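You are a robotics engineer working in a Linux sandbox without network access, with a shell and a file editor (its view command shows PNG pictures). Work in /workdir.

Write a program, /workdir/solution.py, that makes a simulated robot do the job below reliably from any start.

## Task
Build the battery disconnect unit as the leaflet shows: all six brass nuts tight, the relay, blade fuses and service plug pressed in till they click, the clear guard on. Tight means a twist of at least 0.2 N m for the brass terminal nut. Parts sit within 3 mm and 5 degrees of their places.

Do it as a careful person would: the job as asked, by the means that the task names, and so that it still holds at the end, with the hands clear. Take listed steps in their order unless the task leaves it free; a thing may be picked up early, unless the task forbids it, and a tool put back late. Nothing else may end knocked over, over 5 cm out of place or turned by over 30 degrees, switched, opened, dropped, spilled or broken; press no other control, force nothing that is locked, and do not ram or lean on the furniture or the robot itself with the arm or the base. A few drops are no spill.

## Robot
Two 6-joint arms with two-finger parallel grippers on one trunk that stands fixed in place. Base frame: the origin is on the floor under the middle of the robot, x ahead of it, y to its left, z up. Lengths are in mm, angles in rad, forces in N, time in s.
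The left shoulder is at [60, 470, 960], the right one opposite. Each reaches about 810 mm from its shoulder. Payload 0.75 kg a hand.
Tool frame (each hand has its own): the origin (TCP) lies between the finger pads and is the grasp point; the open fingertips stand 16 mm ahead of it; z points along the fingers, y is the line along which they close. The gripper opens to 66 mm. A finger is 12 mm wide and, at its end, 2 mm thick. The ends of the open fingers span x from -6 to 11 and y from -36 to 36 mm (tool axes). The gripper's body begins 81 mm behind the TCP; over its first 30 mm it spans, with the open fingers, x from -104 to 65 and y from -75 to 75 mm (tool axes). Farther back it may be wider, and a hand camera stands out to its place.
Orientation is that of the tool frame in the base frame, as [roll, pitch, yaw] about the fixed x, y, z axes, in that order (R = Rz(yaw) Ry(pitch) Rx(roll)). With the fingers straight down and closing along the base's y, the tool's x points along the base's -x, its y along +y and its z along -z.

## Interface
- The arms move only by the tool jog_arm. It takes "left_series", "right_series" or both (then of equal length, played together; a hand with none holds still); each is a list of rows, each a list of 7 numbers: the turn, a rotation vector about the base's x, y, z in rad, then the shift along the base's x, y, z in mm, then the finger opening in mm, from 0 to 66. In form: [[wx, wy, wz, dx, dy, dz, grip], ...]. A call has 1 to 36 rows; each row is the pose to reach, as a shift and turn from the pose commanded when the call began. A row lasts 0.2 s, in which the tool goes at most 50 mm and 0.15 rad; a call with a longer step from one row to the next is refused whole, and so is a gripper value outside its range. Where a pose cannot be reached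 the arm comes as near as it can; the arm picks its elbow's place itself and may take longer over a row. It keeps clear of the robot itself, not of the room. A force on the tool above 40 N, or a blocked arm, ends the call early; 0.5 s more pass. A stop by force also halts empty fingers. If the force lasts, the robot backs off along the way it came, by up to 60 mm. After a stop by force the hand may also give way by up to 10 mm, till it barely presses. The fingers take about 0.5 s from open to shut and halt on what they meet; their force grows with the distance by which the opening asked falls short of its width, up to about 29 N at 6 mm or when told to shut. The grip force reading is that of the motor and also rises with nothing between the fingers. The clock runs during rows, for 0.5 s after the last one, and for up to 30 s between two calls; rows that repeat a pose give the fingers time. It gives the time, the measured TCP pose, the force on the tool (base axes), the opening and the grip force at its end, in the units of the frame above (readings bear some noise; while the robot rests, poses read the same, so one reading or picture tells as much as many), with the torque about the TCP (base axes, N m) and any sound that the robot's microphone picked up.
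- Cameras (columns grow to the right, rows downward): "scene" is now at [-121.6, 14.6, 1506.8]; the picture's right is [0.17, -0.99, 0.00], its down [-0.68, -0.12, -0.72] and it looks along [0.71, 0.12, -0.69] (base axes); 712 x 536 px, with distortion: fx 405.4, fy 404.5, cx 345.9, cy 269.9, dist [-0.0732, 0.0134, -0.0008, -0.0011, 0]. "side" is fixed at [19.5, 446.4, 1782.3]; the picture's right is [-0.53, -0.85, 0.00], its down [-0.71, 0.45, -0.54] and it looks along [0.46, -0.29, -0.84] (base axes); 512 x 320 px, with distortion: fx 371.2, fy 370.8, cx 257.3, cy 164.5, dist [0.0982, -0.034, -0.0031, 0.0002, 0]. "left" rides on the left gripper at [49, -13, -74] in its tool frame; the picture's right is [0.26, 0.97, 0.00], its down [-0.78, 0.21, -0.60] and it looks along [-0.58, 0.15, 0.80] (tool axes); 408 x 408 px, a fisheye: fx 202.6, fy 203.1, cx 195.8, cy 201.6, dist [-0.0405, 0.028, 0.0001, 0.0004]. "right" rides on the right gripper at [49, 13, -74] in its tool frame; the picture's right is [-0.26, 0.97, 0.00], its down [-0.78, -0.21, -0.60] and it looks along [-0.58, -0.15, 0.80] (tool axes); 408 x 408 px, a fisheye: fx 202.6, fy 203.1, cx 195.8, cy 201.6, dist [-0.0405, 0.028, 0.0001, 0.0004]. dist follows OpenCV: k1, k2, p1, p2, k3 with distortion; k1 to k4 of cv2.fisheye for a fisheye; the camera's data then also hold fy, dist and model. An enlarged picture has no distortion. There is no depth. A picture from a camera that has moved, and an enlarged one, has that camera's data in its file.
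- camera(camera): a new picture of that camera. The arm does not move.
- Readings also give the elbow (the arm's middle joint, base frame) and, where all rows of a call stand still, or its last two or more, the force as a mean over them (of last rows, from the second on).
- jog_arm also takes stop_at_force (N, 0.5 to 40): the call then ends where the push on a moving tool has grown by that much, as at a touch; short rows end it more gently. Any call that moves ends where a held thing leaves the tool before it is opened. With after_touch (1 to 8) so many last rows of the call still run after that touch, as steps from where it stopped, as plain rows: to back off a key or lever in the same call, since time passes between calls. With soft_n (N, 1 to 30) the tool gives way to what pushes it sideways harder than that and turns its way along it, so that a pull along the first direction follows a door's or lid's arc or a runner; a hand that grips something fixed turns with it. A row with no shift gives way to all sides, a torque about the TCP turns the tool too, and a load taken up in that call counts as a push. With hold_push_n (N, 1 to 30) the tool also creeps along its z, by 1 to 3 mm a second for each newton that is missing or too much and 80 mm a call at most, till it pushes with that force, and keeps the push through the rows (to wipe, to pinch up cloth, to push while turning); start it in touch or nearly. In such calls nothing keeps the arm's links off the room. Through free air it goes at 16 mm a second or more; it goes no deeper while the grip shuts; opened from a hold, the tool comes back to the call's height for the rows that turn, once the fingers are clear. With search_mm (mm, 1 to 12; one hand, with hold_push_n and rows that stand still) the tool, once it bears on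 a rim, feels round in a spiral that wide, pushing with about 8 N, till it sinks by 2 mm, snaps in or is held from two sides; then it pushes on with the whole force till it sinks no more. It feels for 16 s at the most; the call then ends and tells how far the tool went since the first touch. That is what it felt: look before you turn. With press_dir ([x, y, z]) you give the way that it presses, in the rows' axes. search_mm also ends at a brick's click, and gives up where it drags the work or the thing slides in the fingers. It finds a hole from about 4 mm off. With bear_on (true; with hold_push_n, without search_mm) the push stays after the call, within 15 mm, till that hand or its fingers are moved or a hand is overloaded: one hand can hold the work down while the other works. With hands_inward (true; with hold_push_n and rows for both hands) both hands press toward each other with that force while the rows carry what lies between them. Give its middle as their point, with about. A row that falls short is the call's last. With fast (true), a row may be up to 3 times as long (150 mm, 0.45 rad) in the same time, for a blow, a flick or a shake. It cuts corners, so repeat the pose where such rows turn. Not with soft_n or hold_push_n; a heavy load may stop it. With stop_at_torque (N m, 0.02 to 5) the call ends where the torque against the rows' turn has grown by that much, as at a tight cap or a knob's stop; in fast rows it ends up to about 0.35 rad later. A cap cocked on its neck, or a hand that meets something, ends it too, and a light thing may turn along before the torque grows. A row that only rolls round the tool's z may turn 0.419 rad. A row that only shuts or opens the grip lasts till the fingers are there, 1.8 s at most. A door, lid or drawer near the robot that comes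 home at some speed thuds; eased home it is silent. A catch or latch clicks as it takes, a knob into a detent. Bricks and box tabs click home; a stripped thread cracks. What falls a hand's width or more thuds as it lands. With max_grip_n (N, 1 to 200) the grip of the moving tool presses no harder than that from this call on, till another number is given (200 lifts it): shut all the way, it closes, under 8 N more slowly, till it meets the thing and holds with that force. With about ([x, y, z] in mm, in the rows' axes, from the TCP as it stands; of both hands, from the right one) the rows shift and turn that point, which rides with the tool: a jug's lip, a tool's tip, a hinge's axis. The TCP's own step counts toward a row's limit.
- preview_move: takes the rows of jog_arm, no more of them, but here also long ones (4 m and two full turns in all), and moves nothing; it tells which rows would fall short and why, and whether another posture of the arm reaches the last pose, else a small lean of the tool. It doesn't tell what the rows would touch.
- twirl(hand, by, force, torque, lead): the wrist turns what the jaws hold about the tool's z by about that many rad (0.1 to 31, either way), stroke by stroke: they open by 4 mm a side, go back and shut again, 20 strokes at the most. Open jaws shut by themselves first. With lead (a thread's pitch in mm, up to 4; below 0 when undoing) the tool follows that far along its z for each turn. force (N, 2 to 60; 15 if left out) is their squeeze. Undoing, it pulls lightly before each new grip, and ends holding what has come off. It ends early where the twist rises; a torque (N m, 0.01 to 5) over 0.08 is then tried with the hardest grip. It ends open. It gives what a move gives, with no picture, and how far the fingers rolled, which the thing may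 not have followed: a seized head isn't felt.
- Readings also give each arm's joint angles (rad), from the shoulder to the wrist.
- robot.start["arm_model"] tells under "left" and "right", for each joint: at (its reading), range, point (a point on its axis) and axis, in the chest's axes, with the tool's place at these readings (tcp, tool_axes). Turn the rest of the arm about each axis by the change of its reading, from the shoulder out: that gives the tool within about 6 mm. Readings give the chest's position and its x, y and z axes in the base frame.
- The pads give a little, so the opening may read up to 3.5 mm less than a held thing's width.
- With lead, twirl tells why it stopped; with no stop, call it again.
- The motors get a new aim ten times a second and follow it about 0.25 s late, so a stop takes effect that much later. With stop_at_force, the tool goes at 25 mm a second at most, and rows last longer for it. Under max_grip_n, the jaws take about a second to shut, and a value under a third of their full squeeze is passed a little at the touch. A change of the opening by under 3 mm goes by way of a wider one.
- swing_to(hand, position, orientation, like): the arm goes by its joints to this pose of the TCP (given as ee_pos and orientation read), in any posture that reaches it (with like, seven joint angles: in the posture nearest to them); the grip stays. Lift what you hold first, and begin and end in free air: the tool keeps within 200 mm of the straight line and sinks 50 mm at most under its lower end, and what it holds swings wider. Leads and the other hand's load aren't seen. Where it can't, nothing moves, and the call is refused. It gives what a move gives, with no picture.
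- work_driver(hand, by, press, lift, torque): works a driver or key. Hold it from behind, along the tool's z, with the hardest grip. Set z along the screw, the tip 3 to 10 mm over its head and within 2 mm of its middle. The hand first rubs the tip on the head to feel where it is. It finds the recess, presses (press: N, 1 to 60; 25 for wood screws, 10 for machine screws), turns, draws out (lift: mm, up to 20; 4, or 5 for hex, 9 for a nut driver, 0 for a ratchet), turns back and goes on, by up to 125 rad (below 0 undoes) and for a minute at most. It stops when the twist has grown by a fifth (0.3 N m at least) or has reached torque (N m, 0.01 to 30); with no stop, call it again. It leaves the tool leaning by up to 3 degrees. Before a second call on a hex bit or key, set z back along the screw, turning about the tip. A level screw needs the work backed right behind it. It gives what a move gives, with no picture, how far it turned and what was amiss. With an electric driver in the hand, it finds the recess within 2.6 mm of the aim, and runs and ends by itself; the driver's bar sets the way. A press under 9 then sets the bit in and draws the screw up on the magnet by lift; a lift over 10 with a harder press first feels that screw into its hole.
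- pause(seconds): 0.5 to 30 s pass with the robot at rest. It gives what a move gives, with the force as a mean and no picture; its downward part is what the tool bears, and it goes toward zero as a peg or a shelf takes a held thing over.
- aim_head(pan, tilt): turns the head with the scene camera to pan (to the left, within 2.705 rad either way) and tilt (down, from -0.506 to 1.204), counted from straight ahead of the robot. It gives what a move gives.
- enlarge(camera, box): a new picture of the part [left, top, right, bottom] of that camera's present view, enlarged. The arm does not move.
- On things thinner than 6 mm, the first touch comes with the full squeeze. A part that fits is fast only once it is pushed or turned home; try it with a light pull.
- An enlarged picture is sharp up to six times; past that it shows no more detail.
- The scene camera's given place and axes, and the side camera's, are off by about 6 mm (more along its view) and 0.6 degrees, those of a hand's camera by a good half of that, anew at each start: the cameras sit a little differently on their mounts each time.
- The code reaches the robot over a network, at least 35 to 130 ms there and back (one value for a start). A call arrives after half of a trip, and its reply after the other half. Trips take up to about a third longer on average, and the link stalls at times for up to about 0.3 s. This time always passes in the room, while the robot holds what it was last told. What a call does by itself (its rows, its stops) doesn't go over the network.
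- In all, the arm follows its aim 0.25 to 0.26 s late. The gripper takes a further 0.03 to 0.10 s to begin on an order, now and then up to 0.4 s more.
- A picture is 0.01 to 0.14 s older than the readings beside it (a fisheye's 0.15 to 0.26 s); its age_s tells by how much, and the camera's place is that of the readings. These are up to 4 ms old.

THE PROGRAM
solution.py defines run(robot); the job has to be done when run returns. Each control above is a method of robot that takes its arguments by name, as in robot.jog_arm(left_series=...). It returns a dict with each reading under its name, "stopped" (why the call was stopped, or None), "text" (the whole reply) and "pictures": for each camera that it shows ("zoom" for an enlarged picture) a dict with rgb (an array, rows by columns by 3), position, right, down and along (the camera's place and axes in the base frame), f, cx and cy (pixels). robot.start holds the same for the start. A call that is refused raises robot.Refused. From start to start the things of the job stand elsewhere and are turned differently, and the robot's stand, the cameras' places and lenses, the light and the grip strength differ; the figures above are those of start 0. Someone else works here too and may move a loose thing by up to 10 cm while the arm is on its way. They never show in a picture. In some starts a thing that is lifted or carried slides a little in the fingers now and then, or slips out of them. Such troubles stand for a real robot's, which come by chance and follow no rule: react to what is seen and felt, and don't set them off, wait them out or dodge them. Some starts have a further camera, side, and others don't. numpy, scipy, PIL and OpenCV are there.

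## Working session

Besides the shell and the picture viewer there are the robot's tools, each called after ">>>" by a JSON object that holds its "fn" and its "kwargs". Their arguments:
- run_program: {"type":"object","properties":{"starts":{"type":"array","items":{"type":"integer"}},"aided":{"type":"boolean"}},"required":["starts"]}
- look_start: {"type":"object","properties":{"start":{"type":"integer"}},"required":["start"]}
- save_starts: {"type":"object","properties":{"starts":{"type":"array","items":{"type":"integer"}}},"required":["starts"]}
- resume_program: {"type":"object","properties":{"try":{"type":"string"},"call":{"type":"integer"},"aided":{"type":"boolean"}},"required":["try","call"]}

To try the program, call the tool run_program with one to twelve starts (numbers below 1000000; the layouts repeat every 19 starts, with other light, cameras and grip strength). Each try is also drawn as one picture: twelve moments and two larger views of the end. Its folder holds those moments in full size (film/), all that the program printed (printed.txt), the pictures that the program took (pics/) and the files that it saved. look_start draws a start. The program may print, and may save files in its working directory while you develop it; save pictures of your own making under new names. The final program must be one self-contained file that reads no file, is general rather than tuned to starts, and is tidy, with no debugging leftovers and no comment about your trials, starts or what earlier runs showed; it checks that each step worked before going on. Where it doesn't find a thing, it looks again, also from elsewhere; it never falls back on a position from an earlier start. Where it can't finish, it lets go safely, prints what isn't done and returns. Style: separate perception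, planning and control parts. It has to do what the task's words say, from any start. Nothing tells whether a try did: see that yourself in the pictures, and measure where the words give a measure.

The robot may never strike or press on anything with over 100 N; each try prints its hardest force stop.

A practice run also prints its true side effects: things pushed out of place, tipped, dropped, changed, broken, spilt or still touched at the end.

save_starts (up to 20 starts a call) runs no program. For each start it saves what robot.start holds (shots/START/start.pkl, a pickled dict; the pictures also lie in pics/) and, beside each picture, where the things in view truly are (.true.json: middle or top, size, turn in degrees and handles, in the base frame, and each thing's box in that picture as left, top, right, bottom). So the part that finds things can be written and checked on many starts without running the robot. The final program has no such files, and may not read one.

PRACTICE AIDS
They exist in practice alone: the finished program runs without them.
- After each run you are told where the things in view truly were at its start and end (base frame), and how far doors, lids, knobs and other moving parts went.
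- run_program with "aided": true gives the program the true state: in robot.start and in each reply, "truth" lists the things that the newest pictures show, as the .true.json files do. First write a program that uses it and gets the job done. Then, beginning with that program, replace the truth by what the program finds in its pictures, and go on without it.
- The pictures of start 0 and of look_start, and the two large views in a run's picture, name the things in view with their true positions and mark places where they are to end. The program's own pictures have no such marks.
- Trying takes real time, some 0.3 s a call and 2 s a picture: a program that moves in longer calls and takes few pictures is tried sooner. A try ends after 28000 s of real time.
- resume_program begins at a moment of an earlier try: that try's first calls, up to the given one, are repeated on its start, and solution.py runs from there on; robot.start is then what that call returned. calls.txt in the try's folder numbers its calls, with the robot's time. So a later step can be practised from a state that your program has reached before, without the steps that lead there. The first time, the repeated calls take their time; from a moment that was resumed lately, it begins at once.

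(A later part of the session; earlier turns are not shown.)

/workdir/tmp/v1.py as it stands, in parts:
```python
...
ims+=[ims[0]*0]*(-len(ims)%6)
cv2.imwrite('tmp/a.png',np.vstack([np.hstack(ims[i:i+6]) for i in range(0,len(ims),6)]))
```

>>> {"fn": "run_program", "kwargs": {"starts": [152,142,143,144,145,146,147,148,150,151]}}

```text
start 152: the program ran to its end; ended at 2480 s after 1239 calls; force stops 1, the hardest at 40 N; side effects: du shunt on the floor; picture: runs/054_start152/film.png
truly, at the start (base frame, mm): disconnect unit chassis middle [588.0, 76.0, 778.0], turned -88.0 degrees; contactor middle [703.0, -162.0, 773.0], turned -90.0 degrees; contactor middle [703.0, -298.0, 773.0], turned -90.0 degrees; main fuse middle [566.0, -408.0, 753.0], turned 20.0 degrees; current sensor middle [628.0, -298.0, 768.0], turned -90.0 degrees; barrier plate middle [569.0, 380.0, 780.0], turned -90.0 degrees; precharge resistor middle [428.0, -198.0, 757.0], turned -83.0 degrees; clear touch guard middle [676.0, 380.0, 795.0], turned -90.0 degrees; brass terminal nut middle [553.0, 530.0, 751.0], turned -11.0 degrees; brass terminal nut middle [473.0, 260.0, 756.0], turned 155.0 degrees; brass terminal nut middle [412.0, 151.0, 748.0], turned -79.0 degrees; brass terminal nut middle [466.0, 530.0, 749.0], turned -82.0 degrees; brass terminal nut middle [398.0, 313.0, 748.0], turned 39.0 degrees; brass terminal nut middle [417.0, 553.0, 748.0], turned -175.0 degrees; precharge relay middle [764.0, -340.0, 758.0], turned -170.0 degrees; yellow blade fuse middle [421.0, -279.0, 752.0], turned 0.0 degrees
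truly, at the end (base frame, mm): disconnect unit chassis middle [489.0, 75.0, 778.0], turned -88.0 degrees; contactor middle [563.0, 30.0, 781.0], turned -88.0 degrees; contactor middle [491.0, 28.0, 781.0], turned -88.0 degrees; main fuse middle [559.0, 125.0, 805.0], turned 92.0 degrees; current sensor middle [403.0, -101.0, 11.0], turned -119.0 degrees; barrier plate middle [569.0, 380.0, 780.0], turned -90.0 degrees; precharge resistor middle [508.0, 294.0, 757.0], turned -180.0 degrees; clear touch guard middle [676.0, 380.0, 795.0], turned -90.0 degrees; brass terminal nut middle [553.0, 530.0, 751.0], turned -11.0 degrees; brass terminal nut middle [473.0, 260.0, 756.0], turned 155.0 degrees; brass terminal nut middle [488.0, 335.0, 756.0], turned 32.0 degrees; brass terminal nut middle [466.0, 530.0, 749.0], turned -82.0 degrees; brass terminal nut middle [398.0, 313.0, 748.0], turned 39.0 degrees; brass terminal nut middle [417.0, 553.0, 748.0], turned -175.0 degrees; precharge relay middle [764.0, -340.0, 758.0], turned -170.0 degrees; yellow blade fuse middle [421.0, -279.0, 752.0], turned 0.0 degrees
Trouble: the main fuse slipped from the right hand.
Trouble: the main fuse is not where it was.
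Trouble: the current sensor slipped from the left hand.
Trouble: the resistor slipped from the right hand.
Trouble: no current sensor is to be found.
Trouble: no current sensor is to be found.
Trouble: no current sensor is to be found.
Trouble: no current sensor is to be found.
Trouble: no current sensor is to be found.
Trouble: no current sensor is to be found.
Trouble: no current sensor is to be found.
Trouble: no current sensor is to be found.
Giving up: the step failed again and again.
Not done: current sensor, back left nut, back left nut tight, back middle nut, back middle nut tight, back right nut, back right nut tight, front left nut, front left nut tight, front middle nut, front middle nut tight, front right nut, front right nut tight, barrier plate, relay, resistor, yellow blade fuse, green blade fuse, blue blade fuse, guard, service plug.

start 142: the program ran to its end; ended at 2474 s after 1430 calls; force stops 0; side effects: none; picture: runs/054_start142/film.png
truly, at the start (base frame, mm): disconnect unit chassis middle [559.0, 37.0, 778.0], turned -89.0 degrees; contactor middle [653.0, -212.0, 773.0], turned -90.0 degrees; contactor middle [718.0, -348.0, 770.0], turned 87.0 degrees; main fuse middle [475.0, -220.0, 762.0], turned -120.0 degrees; current sensor middle [608.0, -409.0, 759.0], turned -2.0 degrees; barrier plate middle [519.0, 330.0, 780.0], turned -90.0 degrees; precharge resistor middle [382.0, -230.0, 757.0], turned -33.0 degrees; clear touch guard middle [695.0, 367.0, 795.0], turned 161.0 degrees; brass terminal nut middle [460.0, 254.0, 756.0], turned -147.0 degrees; brass terminal nut middle [375.0, 27.0, 748.0], turned -65.0 degrees; brass terminal nut middle [371.0, 176.0, 752.0], turned 46.0 degrees; brass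 terminal nut middle [453.0, 327.0, 756.0], turned 143.0 degrees; brass terminal nut middle [370.0, 132.0, 748.0], turned -178.0 degrees; brass terminal nut middle [354.0, 241.0, 748.0], turned -74.0 degrees; precharge relay middle [717.0, -229.0, 758.0], turned -23.0 degrees; yellow blade fuse middle [666.0, -328.0, 752.0], turned 162.0 degrees
truly, at the end (base frame, mm): disconnect unit chassis middle [438.0, 37.0, 778.0], turned -89.0 degrees; contactor middle [510.0, -9.0, 781.0], turned -89.0 degrees; contactor middle [438.0, -10.0, 781.0], turned -89.0 degrees; main fuse middle [509.0, 86.0, 805.0], turned -89.0 degrees; current sensor middle [437.0, 85.0, 808.0], turned 91.0 degrees; barrier plate middle [474.0, 37.0, 788.0], turned -89.0 degrees; precharge resistor middle [362.0, 129.0, 765.0], turned -89.0 degrees; clear touch guard middle [473.0, 38.0, 803.0], turned 91.0 degrees; brass terminal nut middle [511.0, -57.0, 811.0], turned -136.0 degrees; brass terminal nut middle [439.0, -58.0, 811.0], turned -168.0 degrees; brass terminal nut middle [508.0, 133.0, 814.0], turned 127.0 degrees; brass terminal nut middle [510.0, 38.0, 814.0], turned 82.0 degrees; brass terminal nut middle [436.0, 132.0, 814.0], turned -172.0 degrees; brass terminal nut middle [438.0, 37.0, 814.0], turned 16.0 degrees; precharge relay middle [363.0, 62.0, 780.0], turned 92.0 degrees; yellow blade fuse middle [362.0, 22.0, 777.0], turned -89.0 degrees
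Trouble: the relay has to be taken anew, to go in a quarter turn round.
Trouble: the resistor did not go in.
The disconnect unit is built.

start 143: the program ran to its end; ended at 3136 s after 1644 calls; force stops 12, the hardest at 40 N; side effects: none; picture: runs/054_start143/film.png
truly, at the start (base frame, mm): disconnect unit chassis middle [550.0, 98.0, 778.0], turned 176.0 degrees; contactor middle [729.0, -299.0, 765.0], turned 78.0 degrees; contactor middle [659.0, -339.0, 773.0], turned -87.0 degrees; main fuse middle [603.0, -49.0, 753.0], turned -160.0 degrees; current sensor middle [578.0, -298.0, 768.0], turned -90.0 degrees; barrier plate middle [519.0, 380.0, 780.0], turned -90.0 degrees; precharge resistor middle [458.0, -61.0, 749.0], turned -11.0 degrees; clear touch guard middle [626.0, 380.0, 795.0], turned -90.0 degrees; brass terminal nut middle [374.0, 297.0, 756.0], turned -169.0 degrees; brass terminal nut middle [363.0, 433.0, 749.0], turned -146.0 degrees; brass terminal nut middle [539.0, 542.0, 748.0], turned -14.0 degrees; brass terminal nut middle [483.0, 407.0, 756.0], turned -21.0 degrees; brass terminal nut middle [473.0, 306.0, 756.0], turned -79.0 degrees; brass terminal nut middle [370.0, -38.0, 748.0], turned 169.0 degrees; precharge relay middle [488.0, -388.0, 758.0], turned 118.0 degrees; yellow blade fuse middle [434.0, -141.0, 766.0], turned -134.0 degrees
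truly, at the end (base frame, mm): disconnect unit chassis middle [469.0, 95.0, 778.0], turned 173.0 degrees; contactor middle [422.0, 100.0, 781.0], turned -7.0 degrees; contactor middle [414.0, 29.0, 781.0], turned -7.0 degrees; main fuse middle [508.0, 18.0, 805.0], turned -7.0 degrees; current sensor middle [516.0, 88.0, 808.0], turned 173.0 degrees; barrier plate middle [464.0, 59.0, 788.0], turned -7.0 degrees; precharge resistor middle [570.0, 158.0, 765.0], turned 173.0 degrees; clear touch guard middle [466.0, 59.0, 803.0], turned -7.0 degrees; brass terminal nut middle [366.0, 35.0, 811.0], turned -149.0 degrees; brass terminal nut middle [375.0, 106.0, 811.0], turned -91.0 degrees; brass terminal nut middle [563.0, 83.0, 814.0], turned -28.0 degrees; brass terminal nut middle [469.0, 95.0, 814.0], turned -101.0 degrees; brass terminal nut middle [554.0, 11.0, 814.0], turned -178.0 degrees; brass terminal nut middle [460.0, 23.0, 814.0], turned 64.0 degrees; precharge relay middle [504.0, 166.0, 779.0], turned 173.0 degrees; yellow blade fuse middle [465.0, 171.0, 777.0], turned 173.0 degrees
Trouble: the current sensor slipped from the left hand.
Trouble: the left arm was stopped: stopped in row 5 (left hand): the force on the tool passed its limit at 40 N (the readings are from after the stop); the commanded pose is now the measured one.
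The disconnect unit is built.

start 144: the program ran to its end; ended at 1960 s after 1145 calls; force stops 0; side effects: none; picture: runs/054_start144/film.png
truly, at the start (base frame, mm): disconnect unit chassis middle [503.0, 125.0, 778.0], turned -90.0 degrees; contactor middle [603.0, -112.0, 773.0], turned -90.0 degrees; contactor middle [669.0, -314.0, 770.0], turned -171.0 degrees; main fuse middle [333.0, -77.0, 761.0], turned 77.0 degrees; current sensor middle [339.0, -328.0, 756.0], turned -4.0 degrees; barrier plate middle [469.0, 430.0, 780.0], turned -90.0 degrees; precharge resistor middle [415.0, -65.0, 757.0], turned 141.0 degrees; clear touch guard middle [568.0, 495.0, 795.0], turned -96.0 degrees; brass terminal nut middle [371.0, 544.0, 756.0], turned 104.0 degrees; brass terminal nut middle [564.0, 274.0, 752.0], turned 7.0 degrees; brass terminal nut middle [421.0, 561.0, 756.0], turned 162.0 degrees; brass terminal nut middle [308.0, 386.0, 752.0], turned 160.0 degrees; brass terminal nut middle [358.0, 106.0, 748.0], turned 81.0 degrees; brass terminal nut middle [302.0, 213.0, 748.0], turned 152.0 degrees; precharge relay middle [308.0, 26.0, 758.0], turned 26.0 degrees; yellow blade fuse middle [461.0, -375.0, 755.0], turned -20.0 degrees
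truly, at the end (base frame, mm): disconnect unit chassis middle [384.0, 126.0, 778.0], turned -90.0 degrees; contactor middle [384.0, 79.0, 781.0], turned -91.0 degrees; contactor middle [456.0, 79.0, 781.0], turned -90.0 degrees; main fuse middle [455.0, 172.0, 805.0], turned 89.0 degrees; current sensor middle [384.0, 174.0, 808.0], turned 89.0 degrees; barrier plate middle [420.0, 127.0, 788.0], turned -90.0 degrees; precharge resistor middle [310.0, 218.0, 765.0], turned -90.0 degrees; clear touch guard middle [421.0, 126.0, 803.0], turned -90.0 degrees; brass terminal nut middle [385.0, 221.0, 814.0], turned -9.0 degrees; brass terminal nut middle [455.0, 31.0, 811.0], turned 120.0 degrees; brass terminal nut middle [457.0, 221.0, 814.0], turned -113.0 degrees; brass terminal nut middle [383.0, 31.0, 811.0], turned -144.0 degrees; brass terminal nut middle [384.0, 126.0, 814.0], turned -175.0 degrees; brass terminal nut middle [456.0, 126.0, 814.0], turned 97.0 degrees; precharge relay middle [309.0, 153.0, 780.0], turned -90.0 degrees; yellow blade fuse middle [309.0, 113.0, 777.0], turned 89.0 degrees
Trouble: the current sensor is not where it was.
Trouble: the contactor slipped from the right hand.
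Trouble: the guard slipped from the left hand.
The disconnect unit is built.

start 145: the program ran to its end; ended at 1966 s after 1096 calls; force stops 0; side effects: none; picture: runs/054_start145/film.png
truly, at the start (base frame, mm): disconnect unit chassis middle [503.0, 75.0, 778.0], turned -90.0 degrees; contactor middle [570.0, -128.0, 773.0], turned 13.0 degrees; contactor middle [579.0, -351.0, 773.0], turned -63.0 degrees; main fuse middle [701.0, -247.0, 753.0], turned 176.0 degrees; current sensor middle [311.0, -190.0, 756.0], turned -84.0 degrees; barrier plate middle [469.0, 380.0, 780.0], turned -90.0 degrees; precharge resistor middle [393.0, -398.0, 753.0], turned -127.0 degrees; clear touch guard middle [598.0, 462.0, 795.0], turned 77.0 degrees; brass terminal nut middle [410.0, 359.0, 756.0], turned 86.0 degrees; brass terminal nut middle [357.0, 444.0, 756.0], turned -34.0 degrees; brass terminal nut middle [447.0, 530.0, 749.0], turned -109.0 degrees; brass terminal nut middle [333.0, 498.0, 756.0], turned -135.0 degrees; brass terminal nut middle [294.0, 372.0, 748.0], turned -75.0 degrees; brass terminal nut middle [353.0, 181.0, 748.0], turned 47.0 degrees; precharge relay middle [305.0, -286.0, 758.0], turned 167.0 degrees; yellow blade fuse middle [478.0, -413.0, 744.0], turned 54.0 degrees
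truly, at the end (base frame, mm): disconnect unit chassis middle [383.0, 77.0, 778.0], turned -91.0 degrees; contactor middle [383.0, 30.0, 781.0], turned 90.0 degrees; contactor middle [455.0, 28.0, 781.0], turned -91.0 degrees; main fuse middle [456.0, 122.0, 805.0], turned -91.0 degrees; current sensor middle [385.0, 125.0, 808.0], turned 89.0 degrees; barrier plate middle [419.0, 75.0, 788.0], turned -91.0 degrees; precharge resistor middle [310.0, 169.0, 765.0], turned -91.0 degrees; clear touch guard middle [420.0, 75.0, 803.0], turned -91.0 degrees; brass terminal nut middle [455.0, 75.0, 814.0], turned 58.0 degrees; brass terminal nut middle [383.0, 77.0, 814.0], turned 45.0 degrees; brass terminal nut middle [457.0, 170.0, 814.0], turned 65.0 degrees; brass terminal nut middle [385.0, 171.0, 814.0], turned -73.0 degrees; brass terminal nut middle [382.0, -18.0, 811.0], turned -24.0 degrees; brass terminal nut middle [454.0, -20.0, 811.0], turned 158.0 degrees; precharge relay middle [309.0, 104.0, 780.0], turned 89.0 degrees; yellow blade fuse middle [308.0, 64.0, 777.0], turned -91.0 degrees
Trouble: the nut is not where it was.
The disconnect unit is built.

start 146: the program ran to its end; ended at 1930 s after 1117 calls; force stops 1, the hardest at 41 N; side effects: none; picture: runs/054_start146/film.png
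truly, at the start (base frame, mm): disconnect unit chassis middle [503.0, -25.0, 778.0], turned -90.0 degrees; contactor middle [603.0, -262.0, 773.0], turned -90.0 degrees; contactor middle [539.0, -404.0, 773.0], turned 43.0 degrees; main fuse middle [700.0, -295.0, 753.0], turned -2.0 degrees; current sensor middle [331.0, -408.0, 759.0], turned -90.0 degrees; barrier plate middle [469.0, 280.0, 780.0], turned -90.0 degrees; precharge resistor middle [476.0, -287.0, 757.0], turned 115.0 degrees; clear touch guard middle [576.0, 280.0, 795.0], turned -90.0 degrees; brass terminal nut middle [339.0, 96.0, 748.0], turned -48.0 degrees; brass terminal nut middle [293.0, 212.0, 748.0], turned -55.0 degrees; brass terminal nut middle [350.0, 288.0, 756.0], turned -149.0 degrees; brass terminal nut middle [415.0, 186.0, 756.0], turned 174.0 degrees; brass terminal nut middle [317.0, -26.0, 748.0], turned 122.0 degrees; brass terminal nut middle [416.0, 412.0, 756.0], turned -22.0 degrees; precharge relay middle [435.0, -487.0, 758.0], turned -141.0 degrees; yellow blade fuse middle [367.0, -135.0, 744.0], turned 158.0 degrees
truly, at the end (base frame, mm): disconnect unit chassis middle [384.0, -27.0, 778.0], turned -90.0 degrees; contactor middle [456.0, -74.0, 781.0], turned -90.0 degrees; contactor middle [384.0, -74.0, 781.0], turned -90.0 degrees; main fuse middle [456.0, 20.0, 805.0], turned 90.0 degrees; current sensor middle [384.0, 21.0, 808.0], turned -90.0 degrees; barrier plate middle [420.0, -27.0, 788.0], turned -90.0 degrees; precharge resistor middle [308.0, 66.0, 765.0], turned -89.0 degrees; clear touch guard middle [420.0, -27.0, 803.0], turned -90.0 degrees; brass terminal nut middle [456.0, -26.0, 814.0], turned -86.0 degrees; brass terminal nut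 middle [384.0, -27.0, 814.0], turned -155.0 degrees; brass terminal nut middle [384.0, 68.0, 814.0], turned -22.0 degrees; brass terminal nut middle [456.0, -121.0, 811.0], turned 98.0 degrees; brass terminal nut middle [384.0, -122.0, 811.0], turned 62.0 degrees; brass terminal nut middle [456.0, 69.0, 814.0], turned 9.0 degrees; precharge relay middle [309.0, -1.0, 780.0], turned -90.0 degrees; yellow blade fuse middle [309.0, -41.0, 777.0], turned -89.0 degrees
Trouble: the right arm was stopped: stopped in row 36 (right hand): the held thing left the tool; the commanded pose is now the measured one.
Trouble: the right arm was stopped: stopped in row 19 (right hand): the force on the tool passed its limit at 41 N (the readings are from after the stop); the commanded pose is now the measured one.
The disconnect unit is built.

start 147: the program ran to its end; ended at 1918 s after 1108 calls; force stops 0; side effects: none; picture: runs/054_start147/film.png
truly, at the start (base frame, mm): disconnect unit chassis middle [504.0, 71.0, 778.0], turned -89.0 degrees; contactor middle [707.0, -229.0, 765.0], turned 180.0 degrees; contactor middle [421.0, -124.0, 773.0], turned 173.0 degrees; main fuse middle [614.0, -398.0, 753.0], turned 141.0 degrees; current sensor middle [529.0, -391.0, 757.0], turned -90.0 degrees; barrier plate middle [469.0, 380.0, 780.0], turned -90.0 degrees; precharge resistor middle [596.0, -166.0, 757.0], turned 92.0 degrees; clear touch guard middle [604.0, 454.0, 793.0], turned 100.0 degrees; brass terminal nut middle [330.0, 545.0, 752.0], turned -18.0 degrees; brass terminal nut middle [345.0, 125.0, 748.0], turned 133.0 degrees; brass terminal nut middle [489.0, 539.0, 752.0], turned -6.0 degrees; brass terminal nut middle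 [303.0, 471.0, 748.0], turned -79.0 degrees; brass terminal nut middle [301.0, 254.0, 752.0], turned 96.0 degrees; brass terminal nut middle [312.0, 367.0, 749.0], turned 150.0 degrees; precharge relay middle [551.0, -180.0, 766.0], turned -19.0 degrees; yellow blade fuse middle [353.0, -14.0, 744.0], turned 57.0 degrees
truly, at the end (base frame, mm): disconnect unit chassis middle [385.0, 73.0, 778.0], turned -90.0 degrees; contactor middle [458.0, 26.0, 781.0], turned -90.0 degrees; contactor middle [386.0, 25.0, 781.0], turned -90.0 degrees; main fuse middle [456.0, 119.0, 805.0], turned 90.0 degrees; current sensor middle [386.0, 121.0, 808.0], turned 90.0 degrees; barrier plate middle [421.0, 73.0, 788.0], turned -90.0 degrees; precharge resistor middle [311.0, 165.0, 765.0], turned 90.0 degrees; clear touch guard middle [422.0, 72.0, 803.0], turned 90.0 degrees; brass terminal nut middle [385.0, 168.0, 814.0], turned 78.0 degrees; brass terminal nut middle [458.0, -22.0, 811.0], turned 167.0 degrees; brass terminal nut middle [457.0, 168.0, 814.0], turned 97.0 degrees; brass terminal nut middle [385.0, 73.0, 814.0], turned 14.0 degrees; brass terminal nut middle [386.0, -22.0, 811.0], turned -137.0 degrees; brass terminal nut middle [457.0, 73.0, 814.0], turned -85.0 degrees; precharge relay middle [311.0, 98.0, 780.0], turned 90.0 degrees; yellow blade fuse middle [310.0, 58.0, 777.0], turned -90.0 degrees
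Trouble: the main fuse is not where it was.
The disconnect unit is built.

start 148: the program ran to its end; ended at 2013 s after 1175 calls; force stops 0; side effects: none; picture: runs/054_start148/film.png
truly, at the start (base frame, mm): disconnect unit chassis middle [503.0, 25.0, 778.0], turned -90.0 degrees; contactor middle [597.0, -185.0, 773.0], turned 94.0 degrees; contactor middle [618.0, -404.0, 773.0], turned 104.0 degrees; main fuse middle [335.0, -36.0, 753.0], turned -68.0 degrees; current sensor middle [528.0, -348.0, 768.0], turned -90.0 degrees; barrier plate middle [469.0, 330.0, 780.0], turned -90.0 degrees; precharge resistor middle [375.0, -155.0, 757.0], turned -10.0 degrees; clear touch guard middle [644.0, 343.0, 795.0], turned 9.0 degrees; brass terminal nut middle [347.0, 480.0, 751.0], turned -133.0 degrees; brass terminal nut middle [330.0, 150.0, 748.0], turned 100.0 degrees; brass terminal nut middle [300.0, 237.0, 748.0], turned 32.0 degrees; brass terminal nut middle [353.0, 208.0, 756.0], turned 116.0 degrees; brass terminal nut middle [382.0, 541.0, 748.0], turned 83.0 degrees; brass terminal nut middle [336.0, 89.0, 748.0], turned 79.0 degrees; precharge relay middle [411.0, -310.0, 766.0], turned 82.0 degrees; yellow blade fuse middle [445.0, -449.0, 744.0], turned -124.0 degrees
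truly, at the end (base frame, mm): disconnect unit chassis middle [385.0, 25.0, 778.0], turned -90.0 degrees; contactor middle [384.0, -23.0, 781.0], turned 89.0 degrees; contactor middle [456.0, -23.0, 781.0], turned 90.0 degrees; main fuse middle [458.0, 72.0, 805.0], turned 90.0 degrees; current sensor middle [386.0, 73.0, 808.0], turned -90.0 degrees; barrier plate middle [421.0, 24.0, 788.0], turned 90.0 degrees; precharge resistor middle [310.0, 118.0, 765.0], turned 89.0 degrees; clear touch guard middle [421.0, 24.0, 803.0], turned -90.0 degrees; brass terminal nut middle [386.0, 120.0, 814.0], turned -22.0 degrees; brass terminal nut middle [457.0, 24.0, 814.0], turned 99.0 degrees; brass terminal nut middle [385.0, 25.0, 814.0], turned -109.0 degrees; brass terminal nut middle [384.0, -70.0, 811.0], turned 161.0 degrees; brass terminal nut middle [458.0, 119.0, 814.0], turned 132.0 degrees; brass terminal nut middle [456.0, -71.0, 811.0], turned -142.0 degrees; precharge relay middle [310.0, 51.0, 780.0], turned -90.0 degrees; yellow blade fuse middle [310.0, 11.0, 777.0], turned 90.0 degrees
Trouble: the right arm was stopped: stopped in row 36 (right hand): the held thing left the tool; the commanded pose is now the measured one.
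Trouble: the front right nut does not sit in its place.
Trouble: the nut has taken the thread already.
Trouble: the relay has to be taken anew, to go in a quarter turn round.
The disconnect unit is built.

start 150: the program ran to its end; ended at 2674 s after 1352 calls; force stops 1, the hardest at 40 N; side effects: none; picture: runs/054_start150/film.png
truly, at the start (base frame, mm): disconnect unit chassis middle [603.0, -25.0, 778.0], turned -90.0 degrees; contactor middle [703.0, -262.0, 773.0], turned -90.0 degrees; contactor middle [778.0, -374.0, 765.0], turned 71.0 degrees; main fuse middle [566.0, -239.0, 761.0], turned -51.0 degrees; current sensor middle [678.0, -493.0, 751.0], turned -175.0 degrees; barrier plate middle [569.0, 280.0, 780.0], turned -90.0 degrees; precharge resistor middle [465.0, -127.0, 749.0], turned 83.0 degrees; clear touch guard middle [693.0, 372.0, 795.0], turned -101.0 degrees; brass terminal nut middle [392.0, 262.0, 748.0], turned 102.0 degrees; brass terminal nut middle [479.0, 485.0, 748.0], turned 59.0 degrees; brass terminal nut middle [408.0, 184.0, 748.0], turned -154.0 degrees; brass terminal nut middle [423.0, 17.0, 748.0], turned 0.0 degrees; brass terminal nut middle [459.0, 322.0, 756.0], turned 159.0 degrees; brass terminal nut middle [521.0, 305.0, 756.0], turned -150.0 degrees; precharge relay middle [427.0, -389.0, 766.0], turned -172.0 degrees; yellow blade fuse middle [585.0, -428.0, 764.0], turned -26.0 degrees
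truly, at the end (base frame, mm): disconnect unit chassis middle [483.0, -25.0, 778.0], turned -91.0 degrees; contactor middle [483.0, -73.0, 781.0], turned -91.0 degrees; contactor middle [555.0, -73.0, 781.0], turned 89.0 degrees; main fuse middle [557.0, 22.0, 805.0], turned -91.0 degrees; current sensor middle [484.0, 23.0, 808.0], turned -91.0 degrees; barrier plate middle [519.0, -25.0, 788.0], turned -91.0 degrees; precharge resistor middle [410.0, 68.0, 765.0], turned 89.0 degrees; clear touch guard middle [520.0, -25.0, 803.0], turned 89.0 degrees; brass terminal nut middle [483.0, -25.0, 814.0], turned -172.0 degrees; brass terminal nut middle [556.0, 69.0, 814.0], turned 129.0 degrees; brass terminal nut middle [482.0, -120.0, 811.0], turned 40.0 degrees; brass terminal nut middle [554.0, -121.0, 811.0], turned 157.0 degrees; brass terminal nut middle [484.0, 70.0, 814.0], turned -139.0 degrees; brass terminal nut middle [555.0, -26.0, 814.0], turned 98.0 degrees; precharge relay middle [409.0, 2.0, 780.0], turned 89.0 degrees; yellow blade fuse middle [408.0, -38.0, 777.0], turned -91.0 degrees
The disconnect unit is built.

start 151: the program ran to its end; ended at 1886 s after 1101 calls; force stops 0; side effects: none; picture: runs/054_start151/film.png
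truly, at the start (base frame, mm): disconnect unit chassis middle [509.0, 77.0, 778.0], turned -88.0 degrees; contactor middle [603.0, -162.0, 773.0], turned -90.0 degrees; contactor middle [534.0, -384.0, 770.0], turned -157.0 degrees; main fuse middle [439.0, -171.0, 762.0], turned 87.0 degrees; current sensor middle [691.0, -343.0, 751.0], turned -98.0 degrees; barrier plate middle [469.0, 380.0, 780.0], turned -90.0 degrees; precharge resistor middle [300.0, -170.0, 749.0], turned -107.0 degrees; clear touch guard middle [617.0, 447.0, 793.0], turned 100.0 degrees; brass terminal nut middle [388.0, 530.0, 749.0], turned 180.0 degrees; brass terminal nut middle [328.0, 380.0, 756.0], turned -78.0 degrees; brass terminal nut middle [426.0, 360.0, 756.0], turned 127.0 degrees; brass terminal nut middle [331.0, 145.0, 748.0], turned 97.0 degrees; brass terminal nut middle [411.0, 466.0, 756.0], turned 121.0 degrees; brass terminal nut middle [465.0, 596.0, 748.0], turned 171.0 degrees; precharge relay middle [361.0, 70.0, 758.0], turned -162.0 degrees; yellow blade fuse middle [431.0, -269.0, 752.0], turned 10.0 degrees
truly, at the end (base frame, mm): disconnect unit chassis middle [390.0, 76.0, 778.0], turned -88.0 degrees; contactor middle [464.0, 32.0, 781.0], turned -88.0 degrees; contactor middle [392.0, 30.0, 781.0], turned -88.0 degrees; main fuse middle [459.0, 125.0, 805.0], turned 92.0 degrees; current sensor middle [387.0, 125.0, 808.0], turned -88.0 degrees; barrier plate middle [426.0, 77.0, 788.0], turned -88.0 degrees; precharge resistor middle [312.0, 165.0, 765.0], turned -88.0 degrees; clear touch guard middle [426.0, 77.0, 803.0], turned 92.0 degrees; brass terminal nut middle [387.0, 171.0, 814.0], turned -141.0 degrees; brass terminal nut middle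 [390.0, 76.0, 814.0], turned 84.0 degrees; brass terminal nut middle [465.0, -16.0, 811.0], turned -4.0 degrees; brass terminal nut middle [393.0, -19.0, 811.0], turned -102.0 degrees; brass terminal nut middle [462.0, 79.0, 814.0], turned 104.0 degrees; brass terminal nut middle [459.0, 174.0, 814.0], turned -175.0 degrees; precharge relay middle [314.0, 100.0, 780.0], turned -88.0 degrees; yellow blade fuse middle [315.0, 60.0, 777.0], turned 92.0 degrees
The disconnect unit is built.
```

```bash
cd /workdir; cmp solution.py runs/054_start151/solution.py && echo same; grep -n "open(\|pickle\|import rig\|truth" solution.py | head; python3 - <<'EOF'
import cv2,glob,json,numpy as np,re
ims=[]
C={142:(438,37),143:(469,95),144:(384,126),145:(383,77),146:(384,-27),147:(385,73),148:(385,25),150:(483,-25),151:(390,76)}
for s,(x,y) in C.items():
    d=f'runs/054_start{s}'
    f=sorted(glob.glob(d+'/film/*.png'))[-1]; im=cv2.imread(f); k=im.shape[1]/712
    p=np.array([x+125,y,780-1500.]); r=np.array([0,-1,0]); dn=np.array([-.751,0,-.6604]); al=np.array([.6604,0,-.751])
    u,v=k*(346+405*(p@r)/(p@al)),k*(270+405*(p@dn)/(p@al))
    c=cv2.getRectSubPix(im,(int(170*k),int(130*k)),(float(u),float(v)))
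    c=cv2.resize(c,(600,460),interpolation=cv2.INTER_CUBIC); cv2.putText(c,str(s),(5,25),0,.9,(0,255,255),2); ims.append(c)
cv2.imwrite('tmp/a.png',np.vstack([np.hstack(ims[i:i+3]) for i in (0,3,6)]))
EOF
```

```text
same
```

View /workdir/tmp/a.png

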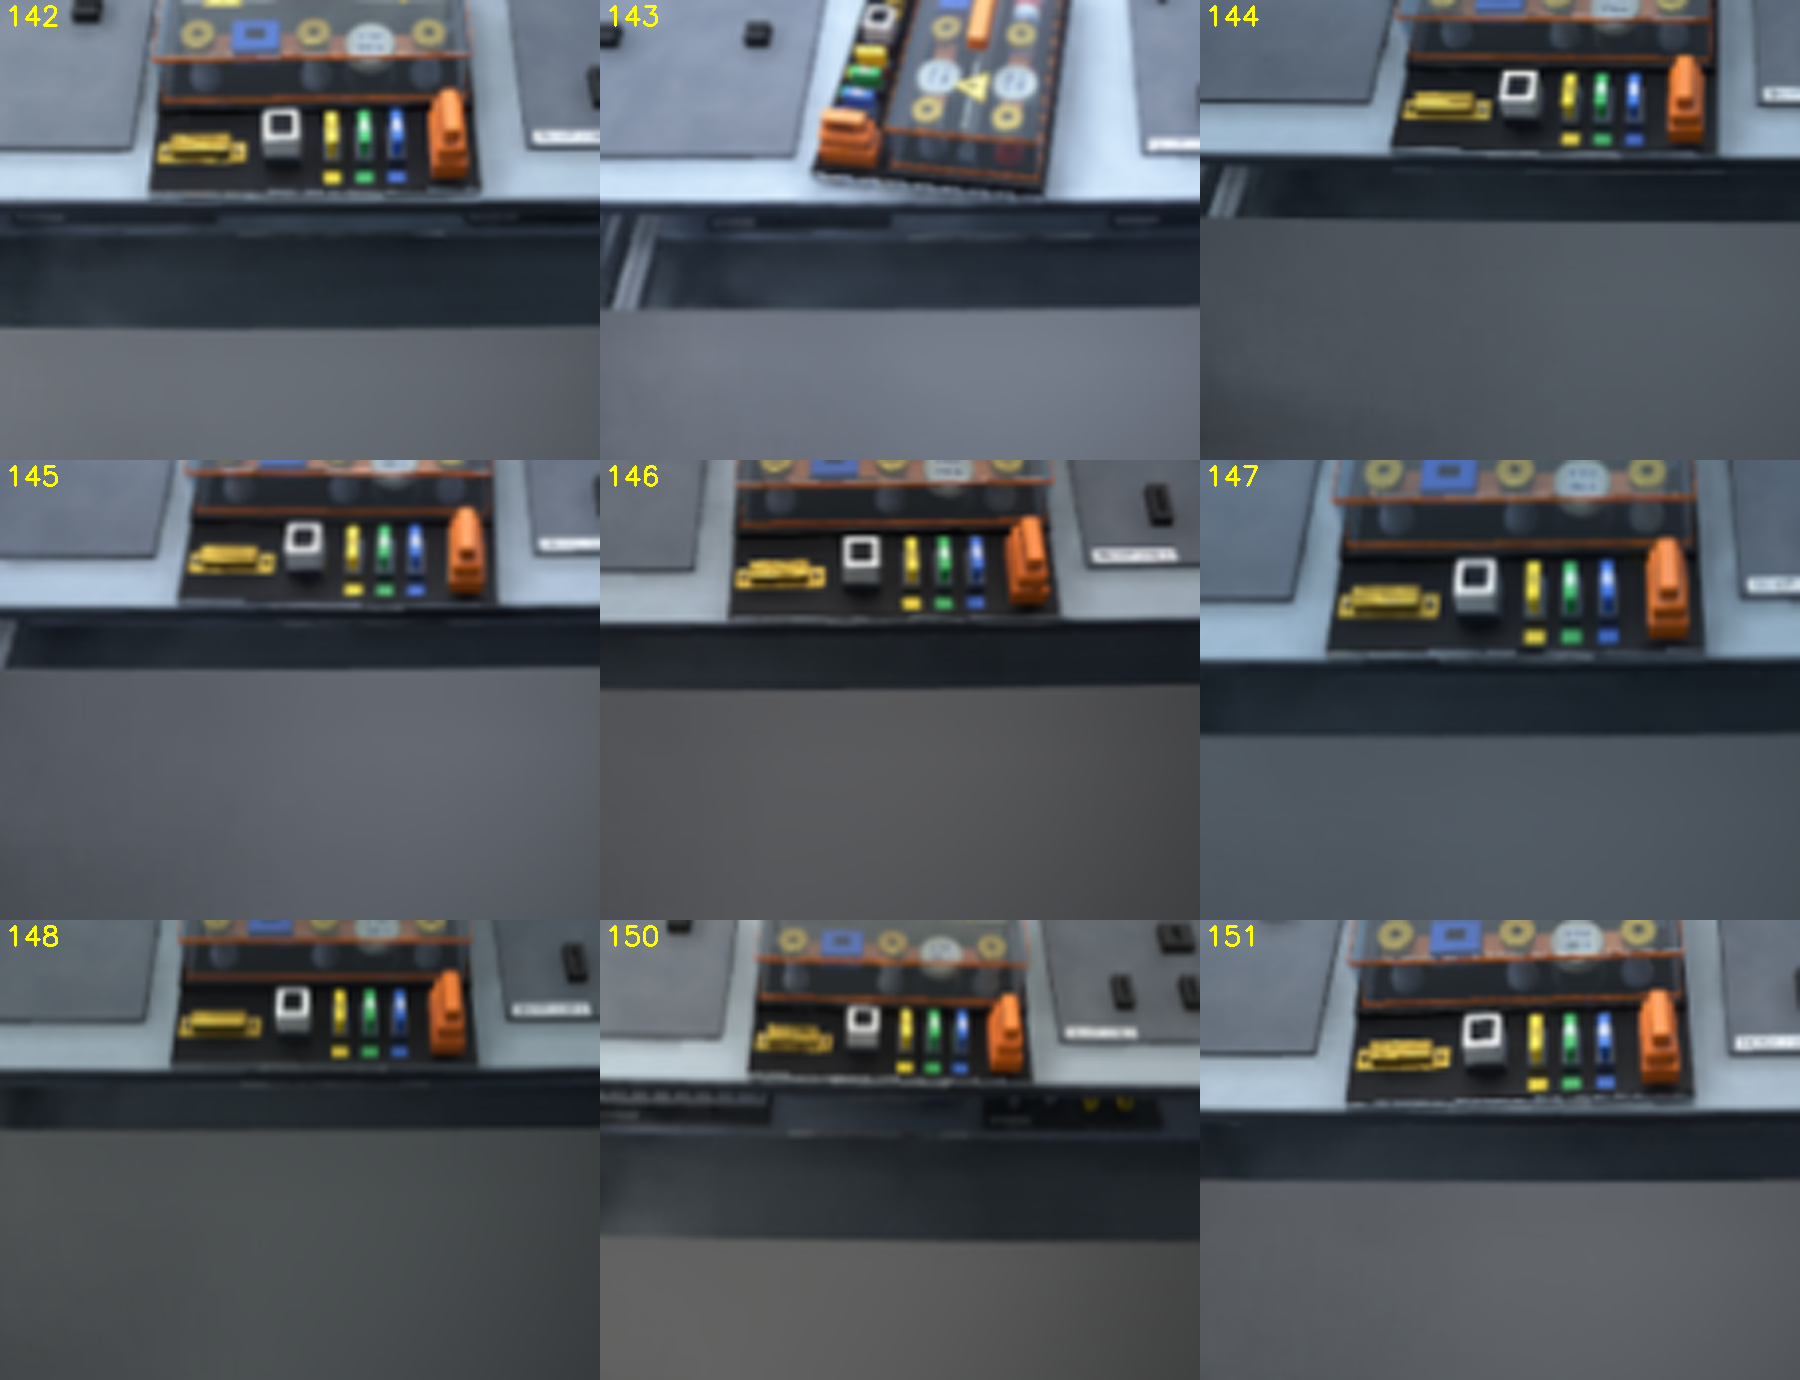

